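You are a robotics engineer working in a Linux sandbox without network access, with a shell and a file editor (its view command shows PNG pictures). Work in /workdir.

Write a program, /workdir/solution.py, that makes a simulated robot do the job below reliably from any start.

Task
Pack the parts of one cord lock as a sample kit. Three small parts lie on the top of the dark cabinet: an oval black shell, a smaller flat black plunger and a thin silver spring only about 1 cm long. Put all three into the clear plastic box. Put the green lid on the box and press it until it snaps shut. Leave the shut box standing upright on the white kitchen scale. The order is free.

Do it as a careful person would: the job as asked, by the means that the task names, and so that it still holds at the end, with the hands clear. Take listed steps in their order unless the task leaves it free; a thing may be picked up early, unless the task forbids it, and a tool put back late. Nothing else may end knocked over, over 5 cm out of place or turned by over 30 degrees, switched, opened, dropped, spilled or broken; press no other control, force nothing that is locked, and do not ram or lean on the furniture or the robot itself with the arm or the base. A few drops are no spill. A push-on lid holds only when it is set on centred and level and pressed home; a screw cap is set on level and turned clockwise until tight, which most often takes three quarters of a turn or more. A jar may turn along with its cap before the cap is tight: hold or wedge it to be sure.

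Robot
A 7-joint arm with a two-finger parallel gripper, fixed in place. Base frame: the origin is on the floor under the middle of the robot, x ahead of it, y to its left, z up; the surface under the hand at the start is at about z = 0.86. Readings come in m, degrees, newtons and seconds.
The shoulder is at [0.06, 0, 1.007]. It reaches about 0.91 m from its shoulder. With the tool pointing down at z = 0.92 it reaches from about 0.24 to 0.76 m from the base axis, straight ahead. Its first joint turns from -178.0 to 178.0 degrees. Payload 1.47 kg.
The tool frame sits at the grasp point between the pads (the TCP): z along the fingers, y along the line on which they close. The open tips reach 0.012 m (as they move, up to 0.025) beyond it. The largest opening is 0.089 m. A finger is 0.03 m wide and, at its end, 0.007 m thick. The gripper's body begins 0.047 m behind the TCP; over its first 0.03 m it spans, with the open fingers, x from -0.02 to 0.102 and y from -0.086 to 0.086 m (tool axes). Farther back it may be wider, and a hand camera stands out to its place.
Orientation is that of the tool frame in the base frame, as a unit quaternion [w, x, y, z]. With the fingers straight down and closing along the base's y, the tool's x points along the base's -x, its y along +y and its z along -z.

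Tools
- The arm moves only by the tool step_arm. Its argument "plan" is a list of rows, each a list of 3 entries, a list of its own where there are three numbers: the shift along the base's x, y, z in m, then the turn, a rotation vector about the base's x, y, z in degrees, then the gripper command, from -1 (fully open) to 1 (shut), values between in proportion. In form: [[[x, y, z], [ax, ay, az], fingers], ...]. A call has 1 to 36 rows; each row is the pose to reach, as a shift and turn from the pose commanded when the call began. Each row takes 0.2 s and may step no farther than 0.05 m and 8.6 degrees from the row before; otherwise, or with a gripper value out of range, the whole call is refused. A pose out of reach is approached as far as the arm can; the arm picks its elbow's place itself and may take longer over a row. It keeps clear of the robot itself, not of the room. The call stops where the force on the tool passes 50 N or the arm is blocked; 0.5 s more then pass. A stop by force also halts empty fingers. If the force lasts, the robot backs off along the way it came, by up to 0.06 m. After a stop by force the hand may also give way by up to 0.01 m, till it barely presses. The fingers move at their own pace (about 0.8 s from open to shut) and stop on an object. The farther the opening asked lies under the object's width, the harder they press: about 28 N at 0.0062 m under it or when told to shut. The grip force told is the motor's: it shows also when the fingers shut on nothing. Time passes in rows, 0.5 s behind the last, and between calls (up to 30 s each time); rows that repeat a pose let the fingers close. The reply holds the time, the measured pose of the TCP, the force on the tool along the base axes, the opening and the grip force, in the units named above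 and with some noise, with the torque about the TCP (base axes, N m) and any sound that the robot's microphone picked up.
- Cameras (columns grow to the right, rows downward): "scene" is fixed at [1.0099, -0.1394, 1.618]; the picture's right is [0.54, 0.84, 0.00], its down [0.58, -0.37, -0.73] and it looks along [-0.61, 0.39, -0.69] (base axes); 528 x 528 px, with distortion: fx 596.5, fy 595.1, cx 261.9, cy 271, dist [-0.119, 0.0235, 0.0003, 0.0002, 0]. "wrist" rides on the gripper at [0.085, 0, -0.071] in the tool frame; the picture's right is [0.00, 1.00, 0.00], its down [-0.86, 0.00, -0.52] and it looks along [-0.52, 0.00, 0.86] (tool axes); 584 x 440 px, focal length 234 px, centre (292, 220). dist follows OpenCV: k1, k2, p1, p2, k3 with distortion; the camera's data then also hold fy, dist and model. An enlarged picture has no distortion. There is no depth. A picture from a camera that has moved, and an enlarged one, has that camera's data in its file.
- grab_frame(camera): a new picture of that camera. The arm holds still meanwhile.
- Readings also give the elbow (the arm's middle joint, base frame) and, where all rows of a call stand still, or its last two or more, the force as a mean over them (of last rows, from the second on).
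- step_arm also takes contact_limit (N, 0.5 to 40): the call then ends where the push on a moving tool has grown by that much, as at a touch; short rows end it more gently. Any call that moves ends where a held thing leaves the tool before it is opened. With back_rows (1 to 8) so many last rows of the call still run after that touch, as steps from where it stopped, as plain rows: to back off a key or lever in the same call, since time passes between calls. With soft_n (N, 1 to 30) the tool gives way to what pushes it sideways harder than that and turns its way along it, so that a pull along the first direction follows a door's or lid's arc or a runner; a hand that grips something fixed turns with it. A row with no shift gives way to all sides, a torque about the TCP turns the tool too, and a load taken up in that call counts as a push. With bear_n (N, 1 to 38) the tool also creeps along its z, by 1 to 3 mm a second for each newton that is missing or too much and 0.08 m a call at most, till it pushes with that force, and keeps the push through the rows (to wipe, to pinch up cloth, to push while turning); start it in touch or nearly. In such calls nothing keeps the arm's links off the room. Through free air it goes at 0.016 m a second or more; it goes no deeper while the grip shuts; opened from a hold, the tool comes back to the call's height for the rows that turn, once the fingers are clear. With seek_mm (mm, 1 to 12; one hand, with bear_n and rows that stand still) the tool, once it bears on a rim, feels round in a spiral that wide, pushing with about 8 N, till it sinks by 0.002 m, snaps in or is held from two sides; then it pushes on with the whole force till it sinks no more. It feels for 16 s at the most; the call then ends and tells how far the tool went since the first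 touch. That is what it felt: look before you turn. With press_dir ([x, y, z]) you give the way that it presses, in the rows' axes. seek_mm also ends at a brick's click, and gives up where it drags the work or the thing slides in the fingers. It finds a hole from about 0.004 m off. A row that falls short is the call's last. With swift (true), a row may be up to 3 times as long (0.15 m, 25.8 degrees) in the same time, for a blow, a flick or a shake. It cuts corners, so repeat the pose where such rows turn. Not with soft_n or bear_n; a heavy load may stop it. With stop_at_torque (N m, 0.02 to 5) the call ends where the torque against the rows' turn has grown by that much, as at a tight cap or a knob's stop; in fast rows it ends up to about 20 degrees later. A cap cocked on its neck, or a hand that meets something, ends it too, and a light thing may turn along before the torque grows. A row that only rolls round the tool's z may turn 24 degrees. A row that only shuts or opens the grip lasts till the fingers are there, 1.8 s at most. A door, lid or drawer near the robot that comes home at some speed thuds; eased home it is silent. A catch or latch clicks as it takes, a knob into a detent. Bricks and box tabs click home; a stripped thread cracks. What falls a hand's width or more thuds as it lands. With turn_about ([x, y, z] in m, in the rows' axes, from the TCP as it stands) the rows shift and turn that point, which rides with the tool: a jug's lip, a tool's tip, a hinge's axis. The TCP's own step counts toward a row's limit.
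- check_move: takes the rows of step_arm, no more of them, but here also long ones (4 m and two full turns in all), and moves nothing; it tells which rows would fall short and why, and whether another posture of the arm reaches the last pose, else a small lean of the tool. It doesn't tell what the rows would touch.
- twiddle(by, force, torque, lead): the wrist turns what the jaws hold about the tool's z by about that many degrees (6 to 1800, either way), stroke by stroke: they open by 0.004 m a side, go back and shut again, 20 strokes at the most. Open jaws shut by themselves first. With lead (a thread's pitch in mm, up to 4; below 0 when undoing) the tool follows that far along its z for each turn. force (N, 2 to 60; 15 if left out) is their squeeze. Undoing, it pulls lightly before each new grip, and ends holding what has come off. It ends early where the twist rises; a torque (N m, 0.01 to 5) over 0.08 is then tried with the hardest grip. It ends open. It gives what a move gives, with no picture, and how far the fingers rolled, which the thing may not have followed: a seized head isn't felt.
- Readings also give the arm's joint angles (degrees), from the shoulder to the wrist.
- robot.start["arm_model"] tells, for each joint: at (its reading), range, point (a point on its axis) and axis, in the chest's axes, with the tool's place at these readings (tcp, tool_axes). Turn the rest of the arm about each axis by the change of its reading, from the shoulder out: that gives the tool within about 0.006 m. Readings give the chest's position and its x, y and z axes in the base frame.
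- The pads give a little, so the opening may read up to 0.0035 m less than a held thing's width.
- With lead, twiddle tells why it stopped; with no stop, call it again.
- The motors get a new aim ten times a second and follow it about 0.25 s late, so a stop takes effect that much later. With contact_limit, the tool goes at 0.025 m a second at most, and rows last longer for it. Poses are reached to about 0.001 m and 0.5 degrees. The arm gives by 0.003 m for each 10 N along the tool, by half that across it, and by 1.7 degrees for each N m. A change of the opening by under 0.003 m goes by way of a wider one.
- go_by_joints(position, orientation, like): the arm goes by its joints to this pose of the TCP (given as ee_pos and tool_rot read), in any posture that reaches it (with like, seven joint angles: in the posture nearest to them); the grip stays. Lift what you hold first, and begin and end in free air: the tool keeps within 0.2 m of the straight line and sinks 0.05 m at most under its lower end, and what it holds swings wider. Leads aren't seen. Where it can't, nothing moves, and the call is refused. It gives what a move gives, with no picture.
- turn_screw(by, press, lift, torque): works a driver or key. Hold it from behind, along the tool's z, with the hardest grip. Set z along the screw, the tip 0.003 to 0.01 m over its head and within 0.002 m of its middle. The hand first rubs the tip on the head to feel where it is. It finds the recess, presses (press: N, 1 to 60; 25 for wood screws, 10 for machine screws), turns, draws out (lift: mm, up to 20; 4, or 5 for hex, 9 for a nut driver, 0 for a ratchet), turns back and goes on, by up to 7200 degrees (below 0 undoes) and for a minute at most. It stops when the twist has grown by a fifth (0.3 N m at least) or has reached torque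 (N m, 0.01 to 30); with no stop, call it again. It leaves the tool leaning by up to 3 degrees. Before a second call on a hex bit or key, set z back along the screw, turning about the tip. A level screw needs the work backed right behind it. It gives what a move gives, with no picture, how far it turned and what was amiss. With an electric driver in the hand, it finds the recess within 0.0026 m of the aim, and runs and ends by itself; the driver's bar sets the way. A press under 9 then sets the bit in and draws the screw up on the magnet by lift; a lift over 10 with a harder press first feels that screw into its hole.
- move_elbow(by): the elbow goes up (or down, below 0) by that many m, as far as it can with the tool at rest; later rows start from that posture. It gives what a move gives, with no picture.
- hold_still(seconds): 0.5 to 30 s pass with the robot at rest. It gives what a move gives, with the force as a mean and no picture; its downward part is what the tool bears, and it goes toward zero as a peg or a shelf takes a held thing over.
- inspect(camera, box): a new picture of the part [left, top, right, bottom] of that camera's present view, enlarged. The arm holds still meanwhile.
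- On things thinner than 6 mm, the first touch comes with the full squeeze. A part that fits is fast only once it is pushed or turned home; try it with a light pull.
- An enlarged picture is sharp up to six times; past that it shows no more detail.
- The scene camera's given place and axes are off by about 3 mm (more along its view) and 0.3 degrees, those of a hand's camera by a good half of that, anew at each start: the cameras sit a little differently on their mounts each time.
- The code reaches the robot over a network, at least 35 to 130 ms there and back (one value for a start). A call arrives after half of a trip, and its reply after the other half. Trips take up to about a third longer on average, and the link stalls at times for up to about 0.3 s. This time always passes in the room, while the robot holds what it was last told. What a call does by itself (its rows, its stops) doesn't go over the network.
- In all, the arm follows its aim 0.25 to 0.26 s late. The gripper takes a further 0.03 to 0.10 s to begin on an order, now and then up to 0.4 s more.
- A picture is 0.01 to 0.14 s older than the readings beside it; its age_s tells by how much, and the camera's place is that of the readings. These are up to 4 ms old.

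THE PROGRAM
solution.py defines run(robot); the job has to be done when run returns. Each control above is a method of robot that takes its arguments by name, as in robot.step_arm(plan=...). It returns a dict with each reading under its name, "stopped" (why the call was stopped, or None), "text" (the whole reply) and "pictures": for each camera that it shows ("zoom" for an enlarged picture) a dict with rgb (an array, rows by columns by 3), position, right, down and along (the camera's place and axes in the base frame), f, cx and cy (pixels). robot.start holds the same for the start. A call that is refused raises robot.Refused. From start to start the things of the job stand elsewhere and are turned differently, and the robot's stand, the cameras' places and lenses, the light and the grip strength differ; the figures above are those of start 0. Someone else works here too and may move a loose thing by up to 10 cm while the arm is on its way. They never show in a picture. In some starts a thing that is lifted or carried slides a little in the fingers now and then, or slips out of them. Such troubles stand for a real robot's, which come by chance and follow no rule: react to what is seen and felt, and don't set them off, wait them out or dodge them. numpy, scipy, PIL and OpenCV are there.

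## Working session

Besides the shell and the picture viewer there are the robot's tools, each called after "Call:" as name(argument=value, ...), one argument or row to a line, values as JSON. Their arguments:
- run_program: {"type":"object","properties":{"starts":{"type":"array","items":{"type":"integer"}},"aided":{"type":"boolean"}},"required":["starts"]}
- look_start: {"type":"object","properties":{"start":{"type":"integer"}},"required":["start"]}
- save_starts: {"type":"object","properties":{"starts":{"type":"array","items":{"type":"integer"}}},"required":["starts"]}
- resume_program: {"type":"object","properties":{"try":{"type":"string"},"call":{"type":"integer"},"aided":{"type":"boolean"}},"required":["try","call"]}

Start 0 reads:
time: 0.0
ee_pos: [0.3865, 0.0337, 1.2359]
tool_rot: [0.0, 0.0, 1.0, 0.0]
wrist_force: [0.0, 0.4, 0.2]
torque: [0.01, 0.01, -0.03]
grip_width: 0.0885
grip_force: 0.1
joint angles: [91.1, -39.6, -43.0, 88.5, -29.8, 119.1, -140.1]
elbow: [0.0994, -0.1572, 1.2546]
chest position: [0.0, 0.0, 1.007]
chest axes: [[1.0, -0.0002, 0.0], [0.0002, 1.0, 0.0], [0.0, 0.0, 1.0]]
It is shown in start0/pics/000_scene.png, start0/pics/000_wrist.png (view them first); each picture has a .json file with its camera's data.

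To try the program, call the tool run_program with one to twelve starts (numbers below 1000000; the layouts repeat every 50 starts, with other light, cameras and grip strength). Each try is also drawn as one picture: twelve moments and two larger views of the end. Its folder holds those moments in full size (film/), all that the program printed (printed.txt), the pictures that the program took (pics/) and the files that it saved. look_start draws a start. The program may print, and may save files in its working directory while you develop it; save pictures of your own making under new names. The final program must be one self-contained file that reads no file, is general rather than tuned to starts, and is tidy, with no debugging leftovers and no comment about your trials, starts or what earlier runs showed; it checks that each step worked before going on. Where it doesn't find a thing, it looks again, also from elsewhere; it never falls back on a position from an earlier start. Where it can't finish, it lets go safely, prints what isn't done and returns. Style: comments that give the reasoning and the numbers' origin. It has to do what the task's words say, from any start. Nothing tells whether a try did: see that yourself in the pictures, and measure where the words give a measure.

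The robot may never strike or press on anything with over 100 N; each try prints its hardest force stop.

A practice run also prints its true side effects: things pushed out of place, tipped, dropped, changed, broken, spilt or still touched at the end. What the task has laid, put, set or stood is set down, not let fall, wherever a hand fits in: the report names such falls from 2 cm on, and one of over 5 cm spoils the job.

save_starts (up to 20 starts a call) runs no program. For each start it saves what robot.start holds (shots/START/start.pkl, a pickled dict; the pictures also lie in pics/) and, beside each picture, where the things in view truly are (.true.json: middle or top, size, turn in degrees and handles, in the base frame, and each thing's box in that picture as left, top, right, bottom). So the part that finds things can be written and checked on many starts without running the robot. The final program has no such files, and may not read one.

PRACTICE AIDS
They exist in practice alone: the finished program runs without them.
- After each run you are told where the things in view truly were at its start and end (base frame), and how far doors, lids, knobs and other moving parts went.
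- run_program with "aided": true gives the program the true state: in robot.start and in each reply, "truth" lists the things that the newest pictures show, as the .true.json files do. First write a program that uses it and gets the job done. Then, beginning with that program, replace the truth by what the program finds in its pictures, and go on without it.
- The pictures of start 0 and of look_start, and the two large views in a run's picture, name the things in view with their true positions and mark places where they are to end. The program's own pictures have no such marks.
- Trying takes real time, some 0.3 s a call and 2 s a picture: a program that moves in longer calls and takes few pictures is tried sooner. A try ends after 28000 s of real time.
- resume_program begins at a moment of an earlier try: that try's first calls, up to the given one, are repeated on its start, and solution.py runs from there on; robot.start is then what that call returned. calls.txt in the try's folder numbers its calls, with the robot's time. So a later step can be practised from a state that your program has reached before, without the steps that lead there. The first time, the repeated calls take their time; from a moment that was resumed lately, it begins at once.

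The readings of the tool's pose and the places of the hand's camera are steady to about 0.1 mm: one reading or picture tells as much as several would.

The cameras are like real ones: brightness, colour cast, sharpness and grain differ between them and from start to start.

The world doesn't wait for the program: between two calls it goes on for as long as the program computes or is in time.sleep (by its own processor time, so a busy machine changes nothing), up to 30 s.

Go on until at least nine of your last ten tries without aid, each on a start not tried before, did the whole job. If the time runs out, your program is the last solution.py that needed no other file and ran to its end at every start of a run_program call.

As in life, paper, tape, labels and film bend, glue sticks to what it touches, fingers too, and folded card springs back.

```bash
cd /workdir; ls -laR . | head -50; cat start0/pics/*.json; nproc; python3 -c "import cv2, scipy, numpy; print(cv2.__version__, scipy.__version__, numpy.__version__)"; python3 --version
```

```text
.:
total 16
drwxr-xr-x  4 agent agent 4096 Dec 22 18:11 .
drwxr-xr-x 22 root  root  4096 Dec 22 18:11 ..
drwxr-xr-x  2 agent agent 4096 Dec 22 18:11 pics
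drwxr-xr-x  3 agent agent 4096 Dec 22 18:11 start0

./pics:
total 8
drwxr-xr-x 2 agent agent 4096 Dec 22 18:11 .
drwxr-xr-x 4 agent agent 4096 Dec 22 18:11 ..

./start0:
total 12
drwxr-xr-x 3 agent agent 4096 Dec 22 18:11 .
drwxr-xr-x 4 agent agent 4096 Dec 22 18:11 ..
drwxr-xr-x 2 agent agent 4096 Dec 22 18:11 pics

./start0/pics:
total 660
drwxr-xr-x 2 agent agent   4096 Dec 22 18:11 .
drwxr-xr-x 3 agent agent   4096 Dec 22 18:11 ..
-rw-r--r-- 1 agent agent    272 Jan  1  1970 000_scene.json
-rw-r--r-- 1 agent agent 317294 Jan  1  1970 000_scene.png
-rw-r--r-- 1 agent agent    195 Jan  1  1970 000_wrist.json
-rw-r--r-- 1 agent agent 336064 Jan  1  1970 000_wrist.png
{"position": [1.0099, -0.1394, 1.618], "right": [0.5413, 0.8409, 0.0], "down": [0.5765, -0.3711, -0.728], "along": [-0.6121, 0.394, -0.6856], "f": 596.5, "cx": 261.9, "cy": 271.0, "fy": 595.1, "dist": [-0.119, 0.0235, 0.0003, 0.0002, 0], "model": "radial", "age_s": 0.102}{"position": [0.3005, 0.0336, 1.3072], "right": [0.0014, 1.0, 0.0005], "down": [0.8553, -0.0015, 0.5181], "along": [0.5181, -0.0003, -0.8553], "f": 234.1, "cx": 292.0, "cy": 220.0, "age_s": 0.04}2
4.12.0 1.16.1 2.3.5
Python 3.13.15
```

View /workdir/start0/pics/000_scene.png

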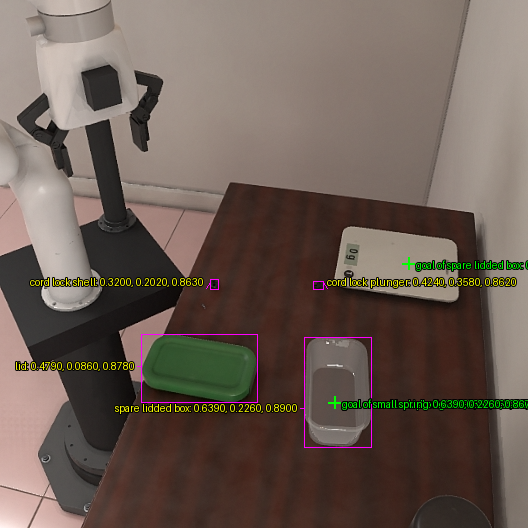

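View /workdir/start0/pics/000_wrist.png

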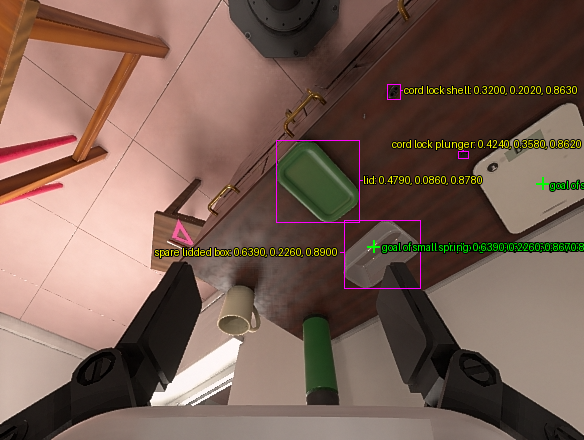

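Call:
save_starts(
  starts=[0,1,2,3,4,5,6,7,8,9,10,11,12,13,14,15,16,17,18,19],
)

```text
shots/0: start.pkl, pics/000_scene.true.json, pics/000_wrist.true.json
shots/1: start.pkl, pics/000_scene.true.json, pics/000_wrist.true.json
shots/2: start.pkl, pics/000_scene.true.json, pics/000_wrist.true.json
shots/3: start.pkl, pics/000_scene.true.json, pics/000_wrist.true.json
shots/4: start.pkl, pics/000_scene.true.json, pics/000_wrist.true.json
shots/5: start.pkl, pics/000_scene.true.json, pics/000_wrist.true.json
shots/6: start.pkl, pics/000_scene.true.json, pics/000_wrist.true.json
shots/7: start.pkl, pics/000_scene.true.json, pics/000_wrist.true.json
shots/8: start.pkl, pics/000_scene.true.json, pics/000_wrist.true.json
shots/9: start.pkl, pics/000_scene.true.json, pics/000_wrist.true.json
shots/10: start.pkl, pics/000_scene.true.json, pics/000_wrist.true.json
shots/11: start.pkl, pics/000_scene.true.json, pics/000_wrist.true.json
shots/12: start.pkl, pics/000_scene.true.json, pics/000_wrist.true.json
shots/13: start.pkl, pics/000_scene.true.json, pics/000_wrist.true.json
shots/14: start.pkl, pics/000_scene.true.json, pics/000_wrist.true.json
shots/15: start.pkl, pics/000_scene.true.json, pics/000_wrist.true.json
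shots/16: start.pkl, pics/000_scene.true.json, pics/000_wrist.true.json
shots/17: start.pkl, pics/000_scene.true.json, pics/000_wrist.true.json
shots/18: start.pkl, pics/000_scene.true.json, pics/000_wrist.true.json
shots/19: start.pkl, pics/000_scene.true.json, pics/000_wrist.true.json
```

Call:
save_starts(
  starts=[20,21,22,23,24,25,26,27,28,29,30,31,32,33,34,35,36,37,38,39],
)

```text
shots/20: start.pkl, pics/000_scene.true.json, pics/000_wrist.true.json
shots/21: start.pkl, pics/000_scene.true.json, pics/000_wrist.true.json
shots/22: start.pkl, pics/000_scene.true.json, pics/000_wrist.true.json
shots/23: start.pkl, pics/000_scene.true.json, pics/000_wrist.true.json
shots/24: start.pkl, pics/000_scene.true.json, pics/000_wrist.true.json
shots/25: start.pkl, pics/000_scene.true.json, pics/000_wrist.true.json
shots/26: start.pkl, pics/000_scene.true.json, pics/000_wrist.true.json
shots/27: start.pkl, pics/000_scene.true.json, pics/000_wrist.true.json
shots/28: start.pkl, pics/000_scene.true.json, pics/000_wrist.true.json
shots/29: start.pkl, pics/000_scene.true.json, pics/000_wrist.true.json
shots/30: start.pkl, pics/000_scene.true.json, pics/000_wrist.true.json
shots/31: start.pkl, pics/000_scene.true.json, pics/000_wrist.true.json
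shots/32: start.pkl, pics/000_scene.true.json, pics/000_wrist.true.json
shots/33: start.pkl, pics/000_scene.true.json, pics/000_wrist.true.json
shots/34: start.pkl, pics/000_scene.true.json, pics/000_wrist.true.json
shots/35: start.pkl, pics/000_scene.true.json, pics/000_wrist.true.json
shots/36: start.pkl, pics/000_scene.true.json, pics/000_wrist.true.json
shots/37: start.pkl, pics/000_scene.true.json, pics/000_wrist.true.json
shots/38: start.pkl, pics/000_scene.true.json, pics/000_wrist.true.json
shots/39: start.pkl, pics/000_scene.true.json, pics/000_wrist.true.json
```

```bash
cd /workdir; ls -R shots/0; cat shots/0/pics/000_scene.true.json; echo; cat shots/0/pics/000_wrist.true.json; echo; python3 -c "
import pickle
d=pickle.load(open('shots/0/start.pkl','rb'))
for k,v in d.items():
    if k=='pictures':
        for c,p in v.items(): print(c,{a:(b if a!='rgb' else b.shape) for a,b in p.items()})
    else: print(k,repr(v))
"
```

```text
shots/0:
pics
start.pkl

shots/0/pics:
000_scene.json
000_scene.png
000_scene.true.json
000_wrist.json
000_wrist.png
000_wrist.true.json
{"time_s": 0.0, "things": [{"name": "cord lock shell", "centre": [0.32, 0.202, 0.863], "size": [0.022, 0.015, 0.007], "yaw": 152.0, "tilt": 0, "foot_top_z": [0.86, 0.867], "box": [210, 279, 218, 289]}, {"name": "spare lidded box", "centre": [0.639, 0.226, 0.89], "size": [0.162, 0.09, 0.061], "yaw": 142.0, "tilt": 0, "foot_top_z": [0.86, 0.921], "box": [304, 337, 371, 447]}, {"name": "cord lock plunger", "centre": [0.424, 0.358, 0.862], "size": [0.016, 0.012, 0.004], "yaw": 102.0, "tilt": 0, "foot_top_z": [0.86, 0.864], "box": [313, 281, 323, 289]}, {"name": "kitchen scale pan", "top": [0.478, 0.523, 0.878], "size": [0.146, 0.14], "yaw": -45.0}, {"name": "lid", "centre": [0.479, 0.086, 0.878], "size":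 [0.17, 0.098, 0.017], "yaw": 45.0, "tilt": 0, "foot_top_z": [0.87, 0.887], "box": [141, 334, 257, 402]}]}
{"time_s": 0.0, "things": [{"name": "cord lock shell", "centre": [0.32, 0.202, 0.863], "size": [0.022, 0.015, 0.007], "yaw": 152.0, "tilt": 0, "foot_top_z": [0.86, 0.867], "box": [387, 84, 400, 99]}, {"name": "spare lidded box", "centre": [0.639, 0.226, 0.89], "size": [0.162, 0.09, 0.061], "yaw": 142.0, "tilt": 0, "foot_top_z": [0.86, 0.921], "box": [344, 220, 420, 288]}, {"name": "cord lock plunger", "centre": [0.424, 0.358, 0.862], "size": [0.016, 0.012, 0.004], "yaw": 102.0, "tilt": 0, "foot_top_z": [0.86, 0.864], "box": [458, 151, 468, 158]}, {"name": "kitchen scale pan", "top": [0.478, 0.523, 0.878], "size": [0.146, 0.14], "yaw": -45.0}, {"name": "lid", "centre": [0.479, 0.086, 0.878], "size": [0.17, 0.098, 0.017], "yaw": 45.0, "tilt": 0, "foot_top_z": [0.87, 0.887], "box": [276, 140, 359, 222]}]}
stopped None
text 'time: 0.0\nee_pos: [0.3865, 0.0337, 1.2359]\ntool_rot: [0.0, 0.0, 1.0, 0.0]\nwrist_force: [0.0, 0.4, 0.2]\ntorque: [0.01, 0.01, -0.03]\ngrip_width: 0.0885\ngrip_force: 0.1\njoint angles: [91.1, -39.6, -43.0, 88.5, -29.8, 119.1, -140.1]\nelbow: [0.0994, -0.1572, 1.2546]\nchest position: [0.0, 0.0, 1.007]\nchest axes: [[1.0, -0.0002, 0.0], [0.0002, 1.0, 0.0], [0.0, 0.0, 1.0]]'
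time 0.0
ee_pos [0.3865, 0.0337, 1.2359]
tool_rot [0.0, 0.0, 1.0, 0.0]
wrist_force [0.0, 0.4, 0.2]
torque [0.01, 0.01, -0.03]
grip_width 0.0885
grip_force 0.1
joint angles [91.1, -39.6, -43.0, 88.5, -29.8, 119.1, -140.1]
elbow [0.0994, -0.1572, 1.2546]
chest position [0.0, 0.0, 1.007]
chest axes [[1.0, -0.0002, 0.0], [0.0002, 1.0, 0.0], [0.0, 0.0, 1.0]]
scene {'position': array([ 1.0099, -0.1394,  1.618 ]), 'right': array([0.5413, 0.8409, 0.    ]), 'down': array([ 0.5765, -0.3711, -0.728 ]), 'along': array([-0.6121,  0.394 , -0.6856]), 'f': 596.5, 'cx': 261.9, 'cy': 271.0, 'fy': 595.1, 'dist': array([-0.119 ,  0.0235,  0.0003,  0.0002,  0.    ]), 'model': 'radial', 'age_s': 0.102, 'rgb': (528, 528, 3)}
wrist {'position': array([0.3005, 0.0336, 1.3072]), 'right': array([1.4e-03, 1.0e+00, 5.0e-04]), 'down': array([ 0.8553, -0.0015,  0.5181]), 'along': array([ 5.181e-01, -3.000e-04, -8.553e-01]), 'f': 234.1, 'cx': 292.0, 'cy': 220.0, 'age_s': 0.04, 'rgb': (440, 584, 3)}
arm_model {'at': [91.13, -39.55, -42.98, 88.49, -29.79, 119.07, -140.08], 'range': [[-175.0, 175.0], [-116.0, 118.0], [-175.0, 175.0], [-3.0, 181.0], [-175.0, 175.0], [-95.0, 178.0], [-175.0, 175.0]], 'point': [[0.06, 0.0, 0.0], [0.06, 0.0, 0.0], [0.0637, -0.1865, 0.2259], [0.0989, -0.1562, 0.2504], [0.3281, -0.0148, 0.4756], [0.3281, -0.0148, 0.4756], [0.3865, 0.034, 0.3787]], 'axis': [[0.0, 0.0, 1.0], [-0.9998, -0.0198, 0.0], [0.0126, -0.6367, 0.771], [-0.7419, 0.511, 0.4341], [0.6705, 0.5605, 0.4861], [-0.6413, 0.7673, -0.0001], [0.0002, 0.0, -1.0]], 'slides': [False, False, False, False, False, False, False], 'tcp': [0.3865, 0.034, 0.2289], 'tool_axes': [[-1.0, 0.0005, -0.0002], [0.0005, 1.0, 0.0], [0.0002, 0.0, -1.0]]}
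```

```bash
cd /workdir; mkdir -p dev; cat > dev/sheet.py <<'E'
import pickle,sys,numpy as np,cv2
def sheet(ids,cam,out,cols=4,sc=1.0):
    ims=[]
    for i in ids:
        d=pickle.load(open(f'shots/{i}/start.pkl','rb'))
        im=d['pictures'][cam]['rgb'][...,::-1].copy()
        im=cv2.resize(im,None,fx=sc,fy=sc,interpolation=cv2.INTER_AREA)
        cv2.putText(im,str(i),(5,20),0,0.7,(0,255,255),2); ims.append(im)
    while len(ims)%cols: ims.append(ims[0]*0)
    cv2.imwrite(out,np.vstack([np.hstack(ims[r:r+cols]) for r in range(0,len(ims),cols)]))
sheet(range(12),'scene','dev/s0.png'); sheet(range(12,24),'scene','dev/s1.png')
sheet(range(12),'wrist','dev/w0.png',3)
E
python3 dev/sheet.py
python3 -c "
import pickle,json
for i in range(40):
    d=pickle.load(open(f'shots/{i}/start.pkl','rb'))
    T={}
    for c in ('scene','wrist'):
        for t in json.load(open(f'shots/{i}/pics/000_{c}.true.json'))['things']: T[t['name']]=t
    print(i,d['ee_pos'],d['tool_rot'],d['pictures']['scene']['position'],d['chest position'])
    if i<8:
      for n,t in T.items(): print('    ',n,t.get('centre',t.get('top')),t['size'],t['yaw'],t.get('tilt'),t.get('foot_top_z'))
"
```

```text
0 [0.3865, 0.0337, 1.2359] [0.0, 0.0, 1.0, 0.0] [ 1.0099 -0.1394  1.618 ] [0.0, 0.0, 1.007]
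     cord lock shell [0.32, 0.202, 0.863] [0.022, 0.015, 0.007] 152.0 0 [0.86, 0.867]
     spare lidded box [0.639, 0.226, 0.89] [0.162, 0.09, 0.061] 142.0 0 [0.86, 0.921]
     cord lock plunger [0.424, 0.358, 0.862] [0.016, 0.012, 0.004] 102.0 0 [0.86, 0.864]
     kitchen scale pan [0.478, 0.523, 0.878] [0.146, 0.14] -45.0 None None
     lid [0.479, 0.086, 0.878] [0.17, 0.098, 0.017] 45.0 0 [0.87, 0.887]
1 [0.2938, 0.2268, 1.2236] [0.0, 0.0, 1.0, 0.0] [0.6644 0.4826 1.8862] [0.0001, -0.0001, 1.007]
     cord lock shell [0.538, 0.202, 0.863] [0.022, 0.015, 0.007] 9.0 0 [0.86, 0.867]
     spare lidded box [0.664, 0.385, 0.89] [0.162, 0.09, 0.061] 32.0 0 [0.86, 0.921]
     cord lock plunger [0.524, 0.283, 0.862] [0.016, 0.012, 0.004] -142.0 0 [0.86, 0.864]
     kitchen scale pan [0.387, 0.508, 0.878] [0.146, 0.14] 0.0 None NoneTraceback (most recent call last):
  File "<string>", line 10, in <module>
    for n,t in T.items(): print('    ',n,t.get('centre',t.get('top')),t['size'],t['yaw'],t.get('tilt'),t.get('foot_top_z'))
                                                                      ~^^^^^^^^
KeyError: 'size'
```

View /workdir/dev/s0.png

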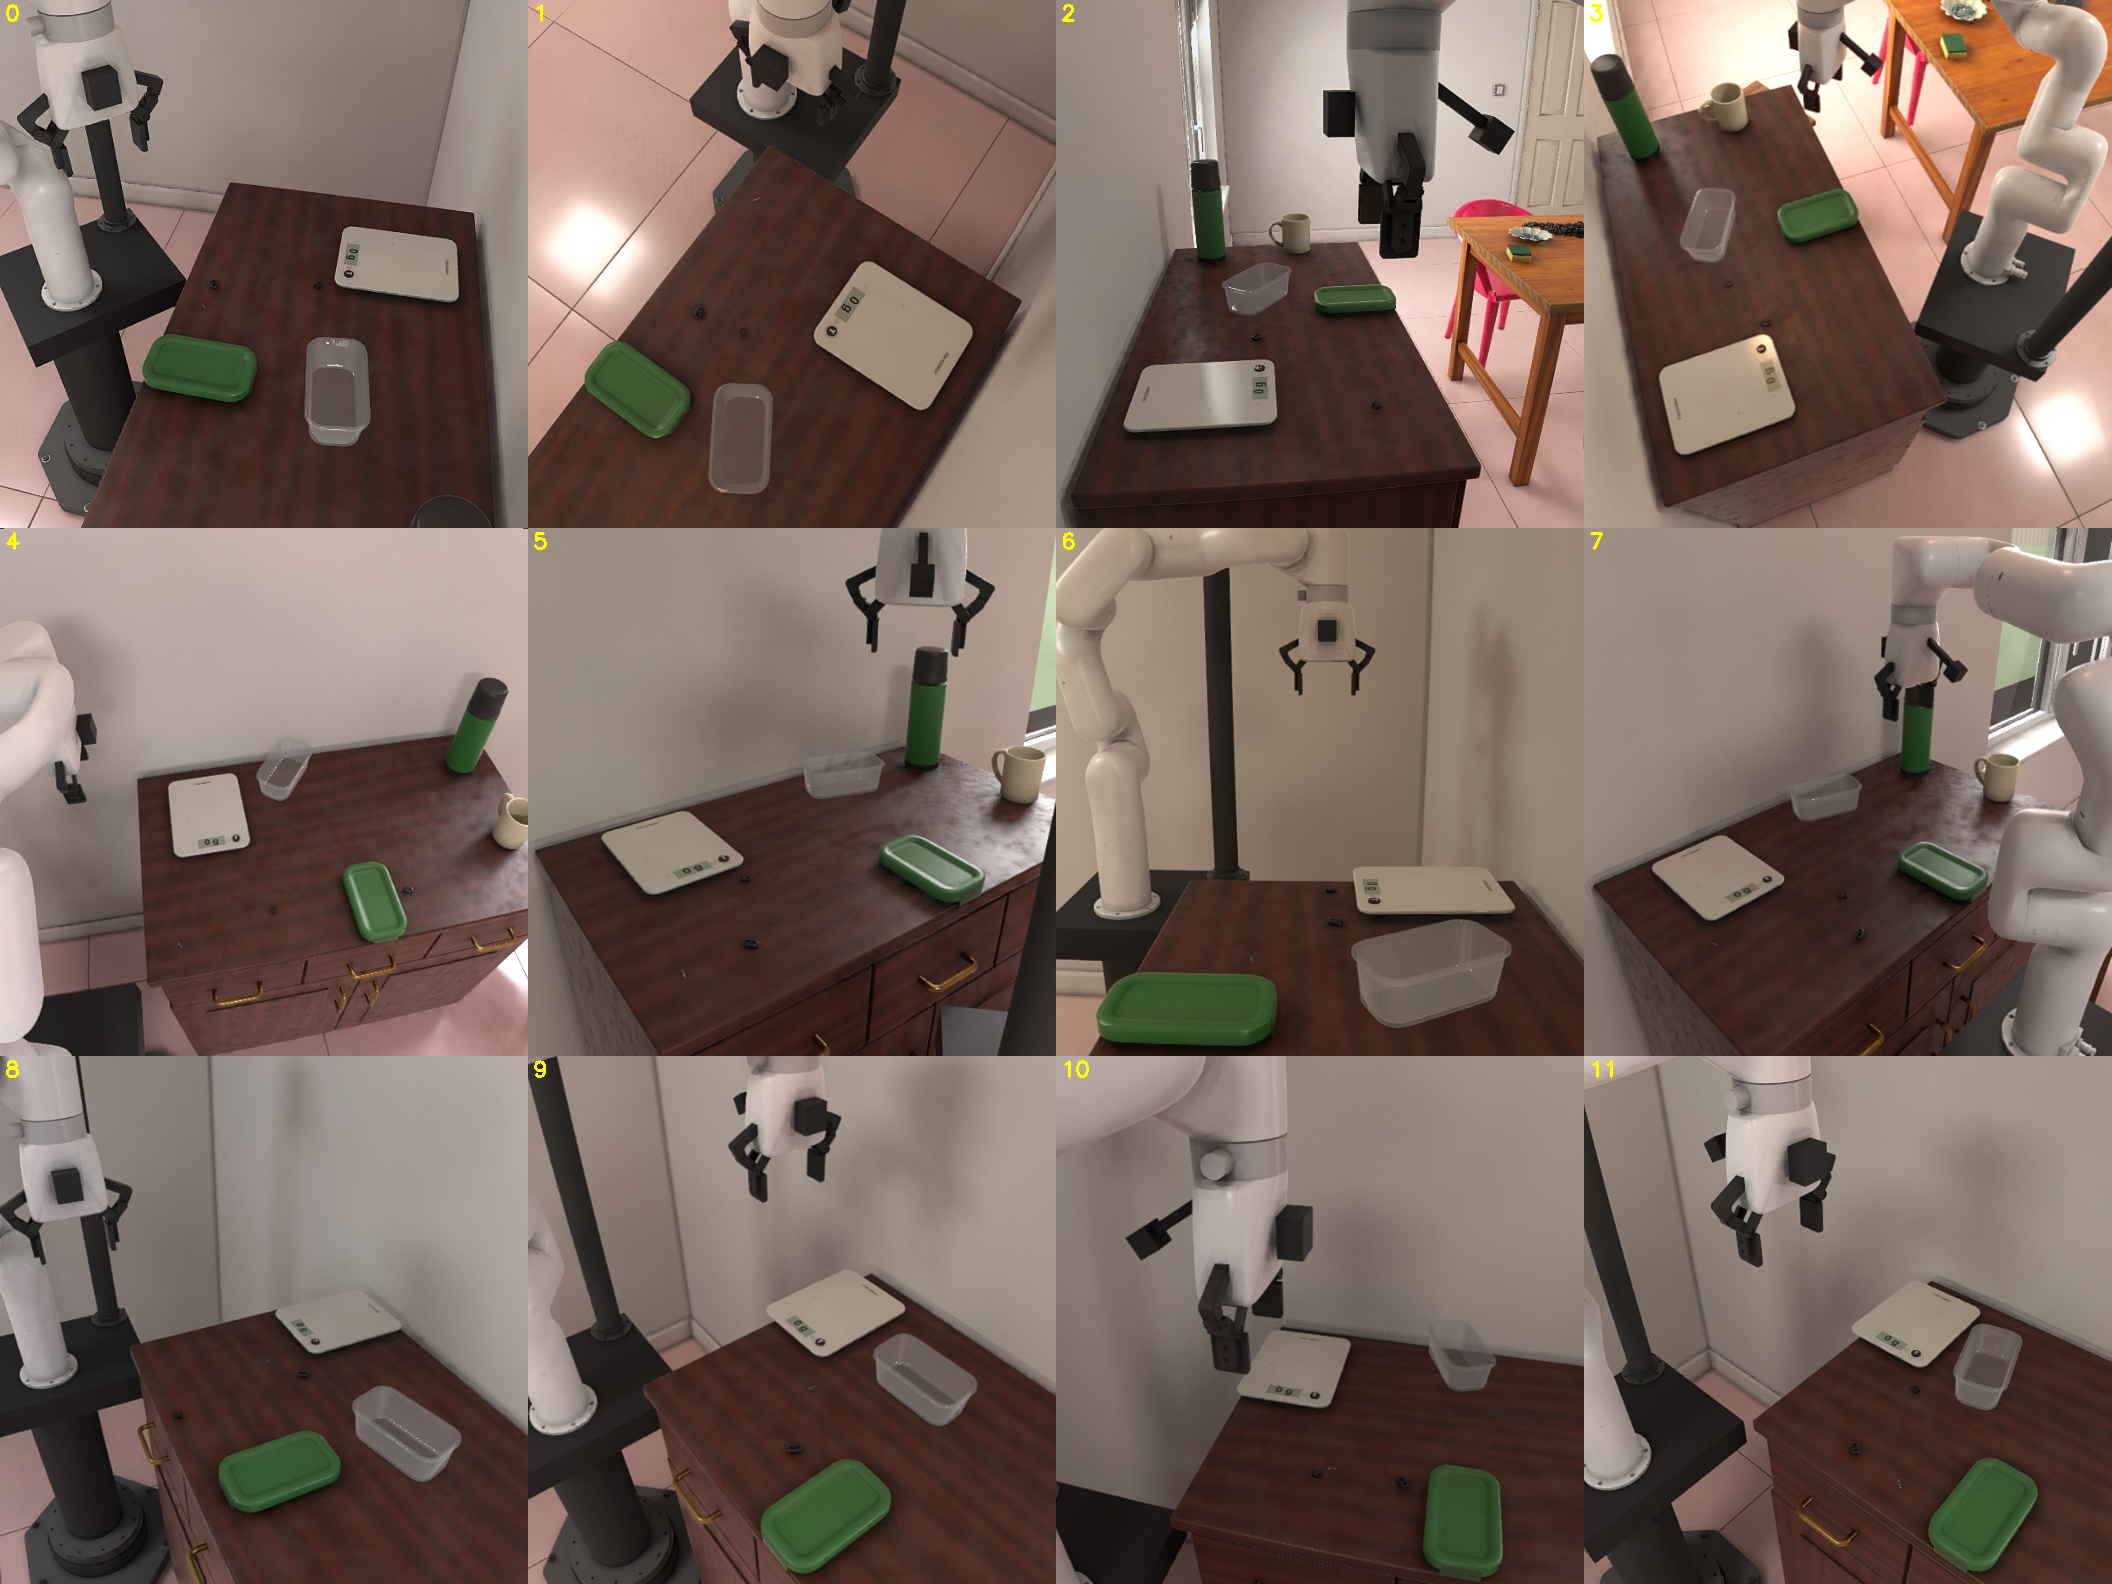

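```bash
cd /workdir; cat > dev/truth.py <<'E'
import pickle,json
def truth(i):
    T={}
    for c in ('scene','wrist'):
        for t in json.load(open(f'/workdir/shots/{i}/pics/000_{c}.true.json'))['things']: T[t['name']]=t
    return T
def start(i): return pickle.load(open(f'/workdir/shots/{i}/start.pkl','rb'))
E
cd dev; python3 -c "
from truth import *
names=set()
for i in range(40):
    d=start(i);T=truth(i); names|=set(T)
    print(i,d['ee_pos'],d['pictures']['scene']['position'],round(d['pictures']['scene']['f']),d['pictures']['wrist']['f'])
    print('     ',' | '.join(f\"{n[-7:]} {t.get('centre',t.get('top'))} {t.get('yaw')}\" for n,t in sorted(T.items()) if 'size' in t))
print(names)
print(truth(1))
"
```

```text
0 [0.3865, 0.0337, 1.2359] [ 1.0099 -0.1394  1.618 ] 596 234.1
      plunger [0.424, 0.358, 0.862] 102.0 | k shell [0.32, 0.202, 0.863] 152.0 | ale pan [0.478, 0.523, 0.878] -45.0 | lid [0.479, 0.086, 0.878] 45.0 | ded box [0.639, 0.226, 0.89] 142.0
1 [0.2938, 0.2268, 1.2236] [0.6644 0.4826 1.8862] 634 234.1
      plunger [0.524, 0.283, 0.862] -142.0 | k shell [0.538, 0.202, 0.863] 9.0 | n scale [0.387, 0.49, 0.869] 0.0 | ale pan [0.387, 0.508, 0.878] 0.0 | ded box [0.664, 0.385, 0.89] 32.0
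2 [0.3767, -0.1072, 1.2092] [0.4809 0.3249 1.345 ] 515 234.1
      plunger [0.328, -0.303, 0.862] -61.0 | k shell [0.509, -0.535, 0.863] -139.0 | ale pan [0.608, -0.346, 0.878] -90.0 | ded box [0.505, -0.7, 0.89] 53.0
3 [0.4617, 0.033, 1.144] [0.1258 0.7063 1.7677] 507 234.1
      plunger [0.54, 0.348, 0.862] -131.0 | k shell [0.428, 0.394, 0.863] 27.0 | ale pan [0.439, 0.562, 0.878] -45.0 | lid [0.441, 0.125, 0.878] 45.0 | mug [0.786, -0.053, 0.907] 45.0 | ded box [0.633, 0.252, 0.89] 107.0
4 [0.16, 0.4342, 1.1715] [ 0.3731 -0.1582  1.7942] 492 234.1
      plunger [0.475, 0.275, 0.862] -81.0 | k shell [0.765, 0.264, 0.863] 152.0 | n scale [0.371, 0.54, 0.869] 0.0 | ale pan [0.371, 0.558, 0.878] 0.0 | ded box [0.573, 0.622, 0.89] 51.0
5 [0.2387, 0.2982, 1.2416] [-0.5158  0.3171  1.3899] 610 234.1
      plunger [0.261, 0.527, 0.862] -73.0 | k shell [0.108, 0.481, 0.863] -97.0 | ale pan [0.322, 0.679, 0.878] -45.0 | lid [0.323, 0.242, 0.878] 45.0 | ded box [0.626, 0.412, 0.89] -61.0
6 [0.0177, 0.3876, 1.1559] [1.0812 0.385  1.2134] 575 234.1
      plunger [0.255, 0.394, 0.862] -83.0 | k shell [0.367, 0.399, 0.863] -102.0 | n scale [0.277, 0.54, 0.869] 0.0 | ale pan [0.277, 0.558, 0.878] 0.0 | ded box [0.541, 0.496, 0.89] 115.0
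7 [0.4625, -0.1171, 1.1662] [-0.1048  0.5926  1.4674] 530 234.1
      plunger [0.438, 0.073, 0.862] -126.0 | k shell [0.346, 0.122, 0.863] -53.0 | ask cup [0.68, -0.43, 1.092] 0.0 | ale pan [0.658, 0.207, 0.878] -90.0 | lid [0.35, -0.103, 0.878] 0.0 | mug [0.468, -0.473, 0.907] 0.0 | ded box [0.695, -0.122, 0.89] 72.0 | m flask [0.68, -0.43, 0.986] 0.0
8 [0.3801, 0.093, 1.1641] [1.0857 0.045  1.4725] 528 234.1
      plunger [0.445, 0.193, 0.862] -106.0 | k shell [0.437, 0.432, 0.863] 57.0 | ale pan [0.32, 0.597, 0.878] 0.0 | lid [0.63, 0.289, 0.878] 90.0 | ded box [0.659, 0.484, 0.89] 14.0
9 [0.3033, 0.3494, 1.1912] [ 0.8345 -0.0606  1.5108] 537 234.1
      k shell [0.465, 0.236, 0.863] 61.0 | n scale [0.269, 0.49, 0.869] 0.0 | ale pan [0.269, 0.508, 0.878] 0.0 | lid [0.579, 0.2, 0.878] 90.0 | ded box [0.502, 0.464, 0.89] -178.0
10 [0.3572, 0.0951, 1.1965] [ 0.5149 -0.2955  1.4495] 532 234.1
      plunger [0.385, 0.244, 0.862] 165.0 | k shell [0.512, 0.255, 0.863] -58.0 | ale pan [0.288, 0.508, 0.878] 0.0 | lid [0.598, 0.2, 0.878] 90.0 | ded box [0.582, 0.571, 0.89] 112.0
11 [0.3463, 0.183, 1.2266] [ 0.7505 -0.19    1.5429] 550 234.1
      plunger [0.422, 0.394, 0.862] -27.0 | k shell [0.424, 0.228, 0.863] -43.0 | ale pan [0.325, 0.558, 0.878] 0.0 | ded box [0.5, 0.492, 0.89] -75.0
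12 [0.3914, -0.0132, 1.2279] [0.0164 0.8411 1.314 ] 473 234.1
      plunger [0.443, 0.318, 0.862] 69.0 | k shell [0.492, 0.132, 0.863] -116.0 | ask cup [0.68, -0.33, 1.092] 0.0 | ale pan [0.658, 0.429, 0.878] -90.0 | lid [0.35, 0.119, 0.878] 0.0 | mug [0.468, -0.251, 0.907] 0.0 | ded box [0.736, 0.076, 0.89] 99.0
13 [0.0276, 0.3911, 1.1953] [ 0.367  -0.1387  1.628 ] 443 234.1
      plunger [0.194, 0.331, 0.862] 135.0 | k shell [0.425, 0.395, 0.863] -112.0 | ale pan [0.339, 0.662, 0.878] -45.0 | ded box [0.605, 0.382, 0.89] -118.0
14 [0.3798, -0.2644, 1.2061] [ 0.2488 -1.2407  1.2154] 610 234.1
      plunger [0.282, -0.354, 0.862] 28.0 | k shell [0.348, -0.297, 0.863] -119.0 | n scale [0.588, -0.32, 0.869] -90.0 | ale pan [0.606, -0.32, 0.878] -90.0 | ded box [0.547, -0.671, 0.89] 151.0
15 [0.3568, 0.3548, 1.149] [1.1405 0.4306 1.5189] 546 234.1
      plunger [0.428, 0.346, 0.862] -32.0 | k shell [0.513, 0.243, 0.863] 162.0 | n scale [0.398, 0.59, 0.869] 0.0 | ale pan [0.398, 0.608, 0.878] 0.0 | lid [0.708, 0.3, 0.878] 90.0 | ded box [0.602, 0.602, 0.89] 177.0
16 [0.3909, -0.0222, 1.1988] [ 0.9739 -0.1967  1.5573] 588 234.1
      plunger [0.369, 0.227, 0.862] 12.0 | k shell [0.387, 0.2, 0.863] -146.0 | ale pan [0.432, 0.569, 0.878] -45.0 | lid [0.433, 0.132, 0.878] 45.0 | ded box [0.653, 0.261, 0.89] -170.0
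17 [0.3228, 0.3315, 1.1927] [ 1.1618 -0.153   1.3305] 592 234.1
      plunger [0.293, 0.344, 0.862] -107.0 | k shell [0.381, 0.179, 0.863] 177.0 | n scale [0.449, 0.527, 0.869] -45.0 | ale pan [0.462, 0.54, 0.878] -45.0 | lid [0.463, 0.103, 0.878] 45.0 | ded box [0.658, 0.211, 0.89] -127.0
18 [0.4302, 0.0525, 1.1641] [ 0.8286 -0.1583  1.4597] 574 234.1
      plunger [0.43, 0.334, 0.862] -28.0 | k shell [0.491, 0.344, 0.863] -95.0 | ale pan [0.27, 0.645, 0.878] 0.0 | lid [0.58, 0.337, 0.878] 90.0 | ded box [0.496, 0.652, 0.89] 130.0
19 [0.3964, -0.1748, 1.1361] [0.1786 1.0301 1.8036] 640 234.1
      plunger [0.334, 0.342, 0.862] -23.0 | k shell [0.466, -0.008, 0.863] -127.0 | ask cup [0.68, -0.33, 1.092] 0.0 | ale pan [0.658, 0.32, 0.878] -90.0 | lid [0.35, 0.01, 0.878] 0.0 | mug [0.468, -0.36, 0.907] 0.0 | ded box [0.695, -0.089, 0.89] -42.0 | m flask [0.68, -0.33, 0.986] 0.0
20 [0.1146, 0.3766, 1.1358] [0.9381 0.4299 1.6216] 592 234.1
      plunger [0.275, 0.203, 0.862] -152.0 | k shell [0.409, 0.385, 0.863] 73.0 | n scale [0.32, 0.522, 0.869] 0.0 | ale pan [0.32, 0.54, 0.878] 0.0 | ded box [0.564, 0.428, 0.89] 108.0
21 [0.1401, 0.3933, 1.1974] [ 1.0266 -0.562   1.5033] 640 234.1
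      plunger [0.318, 0.161, 0.862] -49.0 | k shell [0.383, 0.202, 0.863] -9.0 | n scale [0.32, 0.533, 0.869] 0.0 | ale pan [0.32, 0.551, 0.878] 0.0 | ded box [0.639, 0.448, 0.89] -111.0
22 [0.3013, 0.108, 1.214] [1.1925 0.3939 1.4615] 550 234.1
      plunger [0.411, 0.246, 0.862] 28.0 | k shell [0.727, 0.456, 0.863] -6.0 | ale pan [0.398, 0.558, 0.878] 0.0 | ded box [0.583, 0.61, 0.89] 58.0
23 [0.29, 0.1364, 1.1864] [ 0.9746 -0.0393  1.7122] 560 234.1
      plunger [0.516, 0.245, 0.862] -107.0 | k shell [0.347, 0.315, 0.863] 70.0 | ale pan [0.466, 0.535, 0.878] -45.0 | lid [0.467, 0.098, 0.878] 45.0 | ded box [0.673, 0.155, 0.89] 120.0
24 [0.2686, 0.3815, 1.2275] [0.5096 0.4001 1.8896] 573 234.1
      plunger [0.202, 0.287, 0.862] -179.0 | k shell [0.238, 0.544, 0.863] 98.0 | n scale [0.377, 0.599, 0.869] -45.0 | ale pan [0.39, 0.612, 0.878] -45.0 | lid [0.391, 0.175, 0.878] 45.0 | ded box [0.687, 0.358, 0.89] -155.0
25 [0.16, 0.3936, 1.1549] [ 0.6802 -0.1605  1.4785] 603 234.1
      plunger [0.306, 0.359, 0.862] -70.0 | k shell [0.594, 0.579, 0.863] -112.0 | n scale [0.32, 0.628, 0.869] 0.0 | ale pan [0.32, 0.646, 0.878] 0.0 | ded box [0.483, 0.65, 0.89] 97.0
26 [0.3809, 0.0516, 1.1582] [0.9247 0.4929 1.6439] 558 234.1
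      plunger [0.356, 0.338, 0.862] -77.0 | k shell [0.293, 0.364, 0.863] 21.0 | ale pan [0.289, 0.558, 0.878] 0.0 | lid [0.599, 0.25, 0.878] 90.0 | ded box [0.587, 0.558, 0.89] -94.0
27 [0.3416, 0.3912, 1.1388] [ 0.8604 -0.0213  1.5891] 580 234.1
      plunger [0.394, 0.224, 0.862] -80.0 | k shell [0.506, 0.232, 0.863] -139.0 | n scale [0.27, 0.54, 0.869] 0.0 | ale pan [0.27, 0.558, 0.878] 0.0 | lid [0.58, 0.25, 0.878] 90.0 | ded box [0.407, 0.337, 0.89] -178.0
28 [0.352, 0.3004, 1.2072] [0.3842 0.4318 1.8398] 570 234.1
      plunger [0.253, 0.282, 0.862] -15.0 | k shell [0.487, 0.275, 0.863] 18.0 | n scale [0.269, 0.49, 0.869] 0.0 | ale pan [0.269, 0.508, 0.878] 0.0 | lid [0.579, 0.2, 0.878] 90.0 | ded box [0.572, 0.509, 0.89] -136.0
29 [0.4533, 0.0433, 1.1797] [ 0.8912 -0.1371  1.743 ] 597 234.1
      plunger [0.351, 0.262, 0.862] 100.0 | k shell [0.431, 0.142, 0.863] -86.0 | ale pan [0.479, 0.522, 0.878] -45.0 | lid [0.48, 0.085, 0.878] 45.0 | ded box [0.641, 0.152, 0.89] -51.0
30 [0.0922, 0.3808, 1.2265] [ 0.8767 -0.1567  1.3259] 530 234.1
      plunger [0.285, 0.399, 0.862] -24.0 | k shell [0.662, 0.361, 0.863] -155.0 | n scale [0.27, 0.571, 0.869] 0.0 | ale pan [0.27, 0.589, 0.878] 0.0 | ded box [0.504, 0.56, 0.89] -42.0
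31 [0.3903, -0.0329, 1.1676] [-3.0000e-04  6.8230e-01  1.7131e+00] 505 234.1
      plunger [0.224, 0.489, 0.862] 82.0 | k shell [0.308, 0.234, 0.863] 43.0 | ale pan [0.469, 0.532, 0.878] -45.0 | lid [0.47, 0.095, 0.878] 45.0 | ded box [0.658, 0.223, 0.89] 77.0
32 [0.3684, 0.0923, 1.1921] [1.1116 0.5302 1.4314] 616 234.1
      plunger [0.596, 0.32, 0.862] -87.0 | k shell [0.54, 0.159, 0.863] 18.0 | ale pan [0.397, 0.508, 0.878] 0.0 | ded box [0.61, 0.454, 0.89] -160.0
33 [0.0813, 0.4555, 1.1528] [1.0106 0.5856 1.4641] 570 234.1
      plunger [0.391, 0.316, 0.862] -107.0 | k shell [0.487, 0.21, 0.863] 76.0 | n scale [0.29, 0.54, 0.869] 0.0 | ale pan [0.29, 0.558, 0.878] 0.0 | ded box [0.482, 0.558, 0.89] 114.0
34 [0.3685, 0.1121, 1.2173] [ 0.7037 -0.0949  1.6227] 531 234.1
      plunger [0.291, 0.326, 0.862] -41.0 | k shell [0.523, 0.481, 0.863] 45.0 | ale pan [0.397, 0.558, 0.878] 0.0 | ded box [0.601, 0.586, 0.89] 88.0
35 [0.0961, 0.4527, 1.1555] [ 0.5185 -0.0724  1.6917] 547 234.1
      plunger [0.531, 0.385, 0.862] -86.0 | k shell [0.339, 0.279, 0.863] -151.0 | n scale [0.278, 0.49, 0.869] 0.0 | ale pan [0.278, 0.508, 0.878] 0.0 | ded box [0.442, 0.239, 0.89] 88.0
36 [0.1509, 0.3671, 1.2086] [ 0.3928 -0.6284  1.7788] 640 234.1
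      plunger [0.367, 0.166, 0.862] 118.0 | k shell [0.374, 0.191, 0.863] 70.0 | ale pan [0.448, 0.508, 0.878] 0.0 | ded box [0.626, 0.273, 0.89] 104.0
37 [0.2647, -0.2887, 1.2352] [ 0.6644 -0.6518  1.6729] 419 234.1
      k shell [0.569, -0.183, 0.863] 83.0 | ale pan [0.71, 0.187, 0.878] -45.0 | ded box [0.828, 0.032, 0.89] -175.0
38 [0.3409, 0.4109, 1.1422] [ 0.3949 -0.2086  1.5727] 574 234.1
      plunger [0.32, 0.291, 0.862] -160.0 | k shell [0.416, 0.341, 0.863] -28.0 | n scale [0.351, 0.54, 0.869] 0.0 | ale pan [0.351, 0.558, 0.878] 0.0 | lid [0.661, 0.25, 0.878] 90.0 | ded box [0.547, 0.536, 0.89] -173.0
39 [0.3638, 0.2367, 1.1891] [-0.1435  0.5044  1.4869] 602 234.1
      plunger [0.336, 0.076, 0.862] 160.0 | k shell [0.37, 0.198, 0.863] -44.0 | n scale [0.64, 0.22, 0.869] -90.0 | ale pan [0.658, 0.22, 0.878] -90.0 | lid [0.35, -0.09, 0.878] 0.0 | ded box [0.701, -0.138, 0.89] 112.0
{'kitchen scale', 'flask cup', 'cord lock plunger', 'right cabinet drawer', 'mug', 'kitchen scale tare button', 'middle cabinet drawer', 'spare lidded box', 'left cabinet drawer', 'cord lock shell', 'vacuum flask', 'kitchen scale pan', 'lid'}
{'cord lock shell': {'name': 'cord lock shell', 'centre': [0.538, 0.202, 0.863], 'size': [0.022, 0.015, 0.007], 'yaw': 9.0, 'tilt': 0, 'foot_top_z': [0.86, 0.867], 'box': [278, 241, 284, 250]}, 'spare lidded box': {'name': 'spare lidded box', 'centre': [0.664, 0.385, 0.89], 'size': [0.162, 0.09, 0.061], 'yaw': 32.0, 'tilt': 0, 'foot_top_z': [0.86, 0.921], 'box': [329, 263, 382, 324]}, 'cord lock plunger': {'name': 'cord lock plunger', 'centre': [0.524, 0.283, 0.862], 'size': [0.016, 0.012, 0.004], 'yaw': -142.0, 'tilt': 0, 'foot_top_z': [0.86, 0.864], 'box': [313, 237, 320, 243]}, 'kitchen scale pan': {'name': 'kitchen scale pan', 'top': [0.387,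 0.508, 0.878], 'size': [0.146, 0.14], 'yaw': 0.0}, 'kitchen scale tare button': {'name': 'kitchen scale tare button', 'centre': [0.442, 0.404, 0.879], 'handles': [[0.442, 0.404, 0.881]], 'moves': 'slides', 'axis': [0.0, 0.0, -1.0], 'now': -0.0, 'shut_open': [0.0, 0.002], 'box': [375, 208, 384, 216]}, 'kitchen scale': {'name': 'kitchen scale', 'centre': [0.387, 0.49, 0.869], 'size': [0.17, 0.22, 0.018], 'yaw': 0.0, 'tilt': 0, 'foot_top_z': [0.86, 0.878], 'box': [366, 140, 504, 224]}}
```

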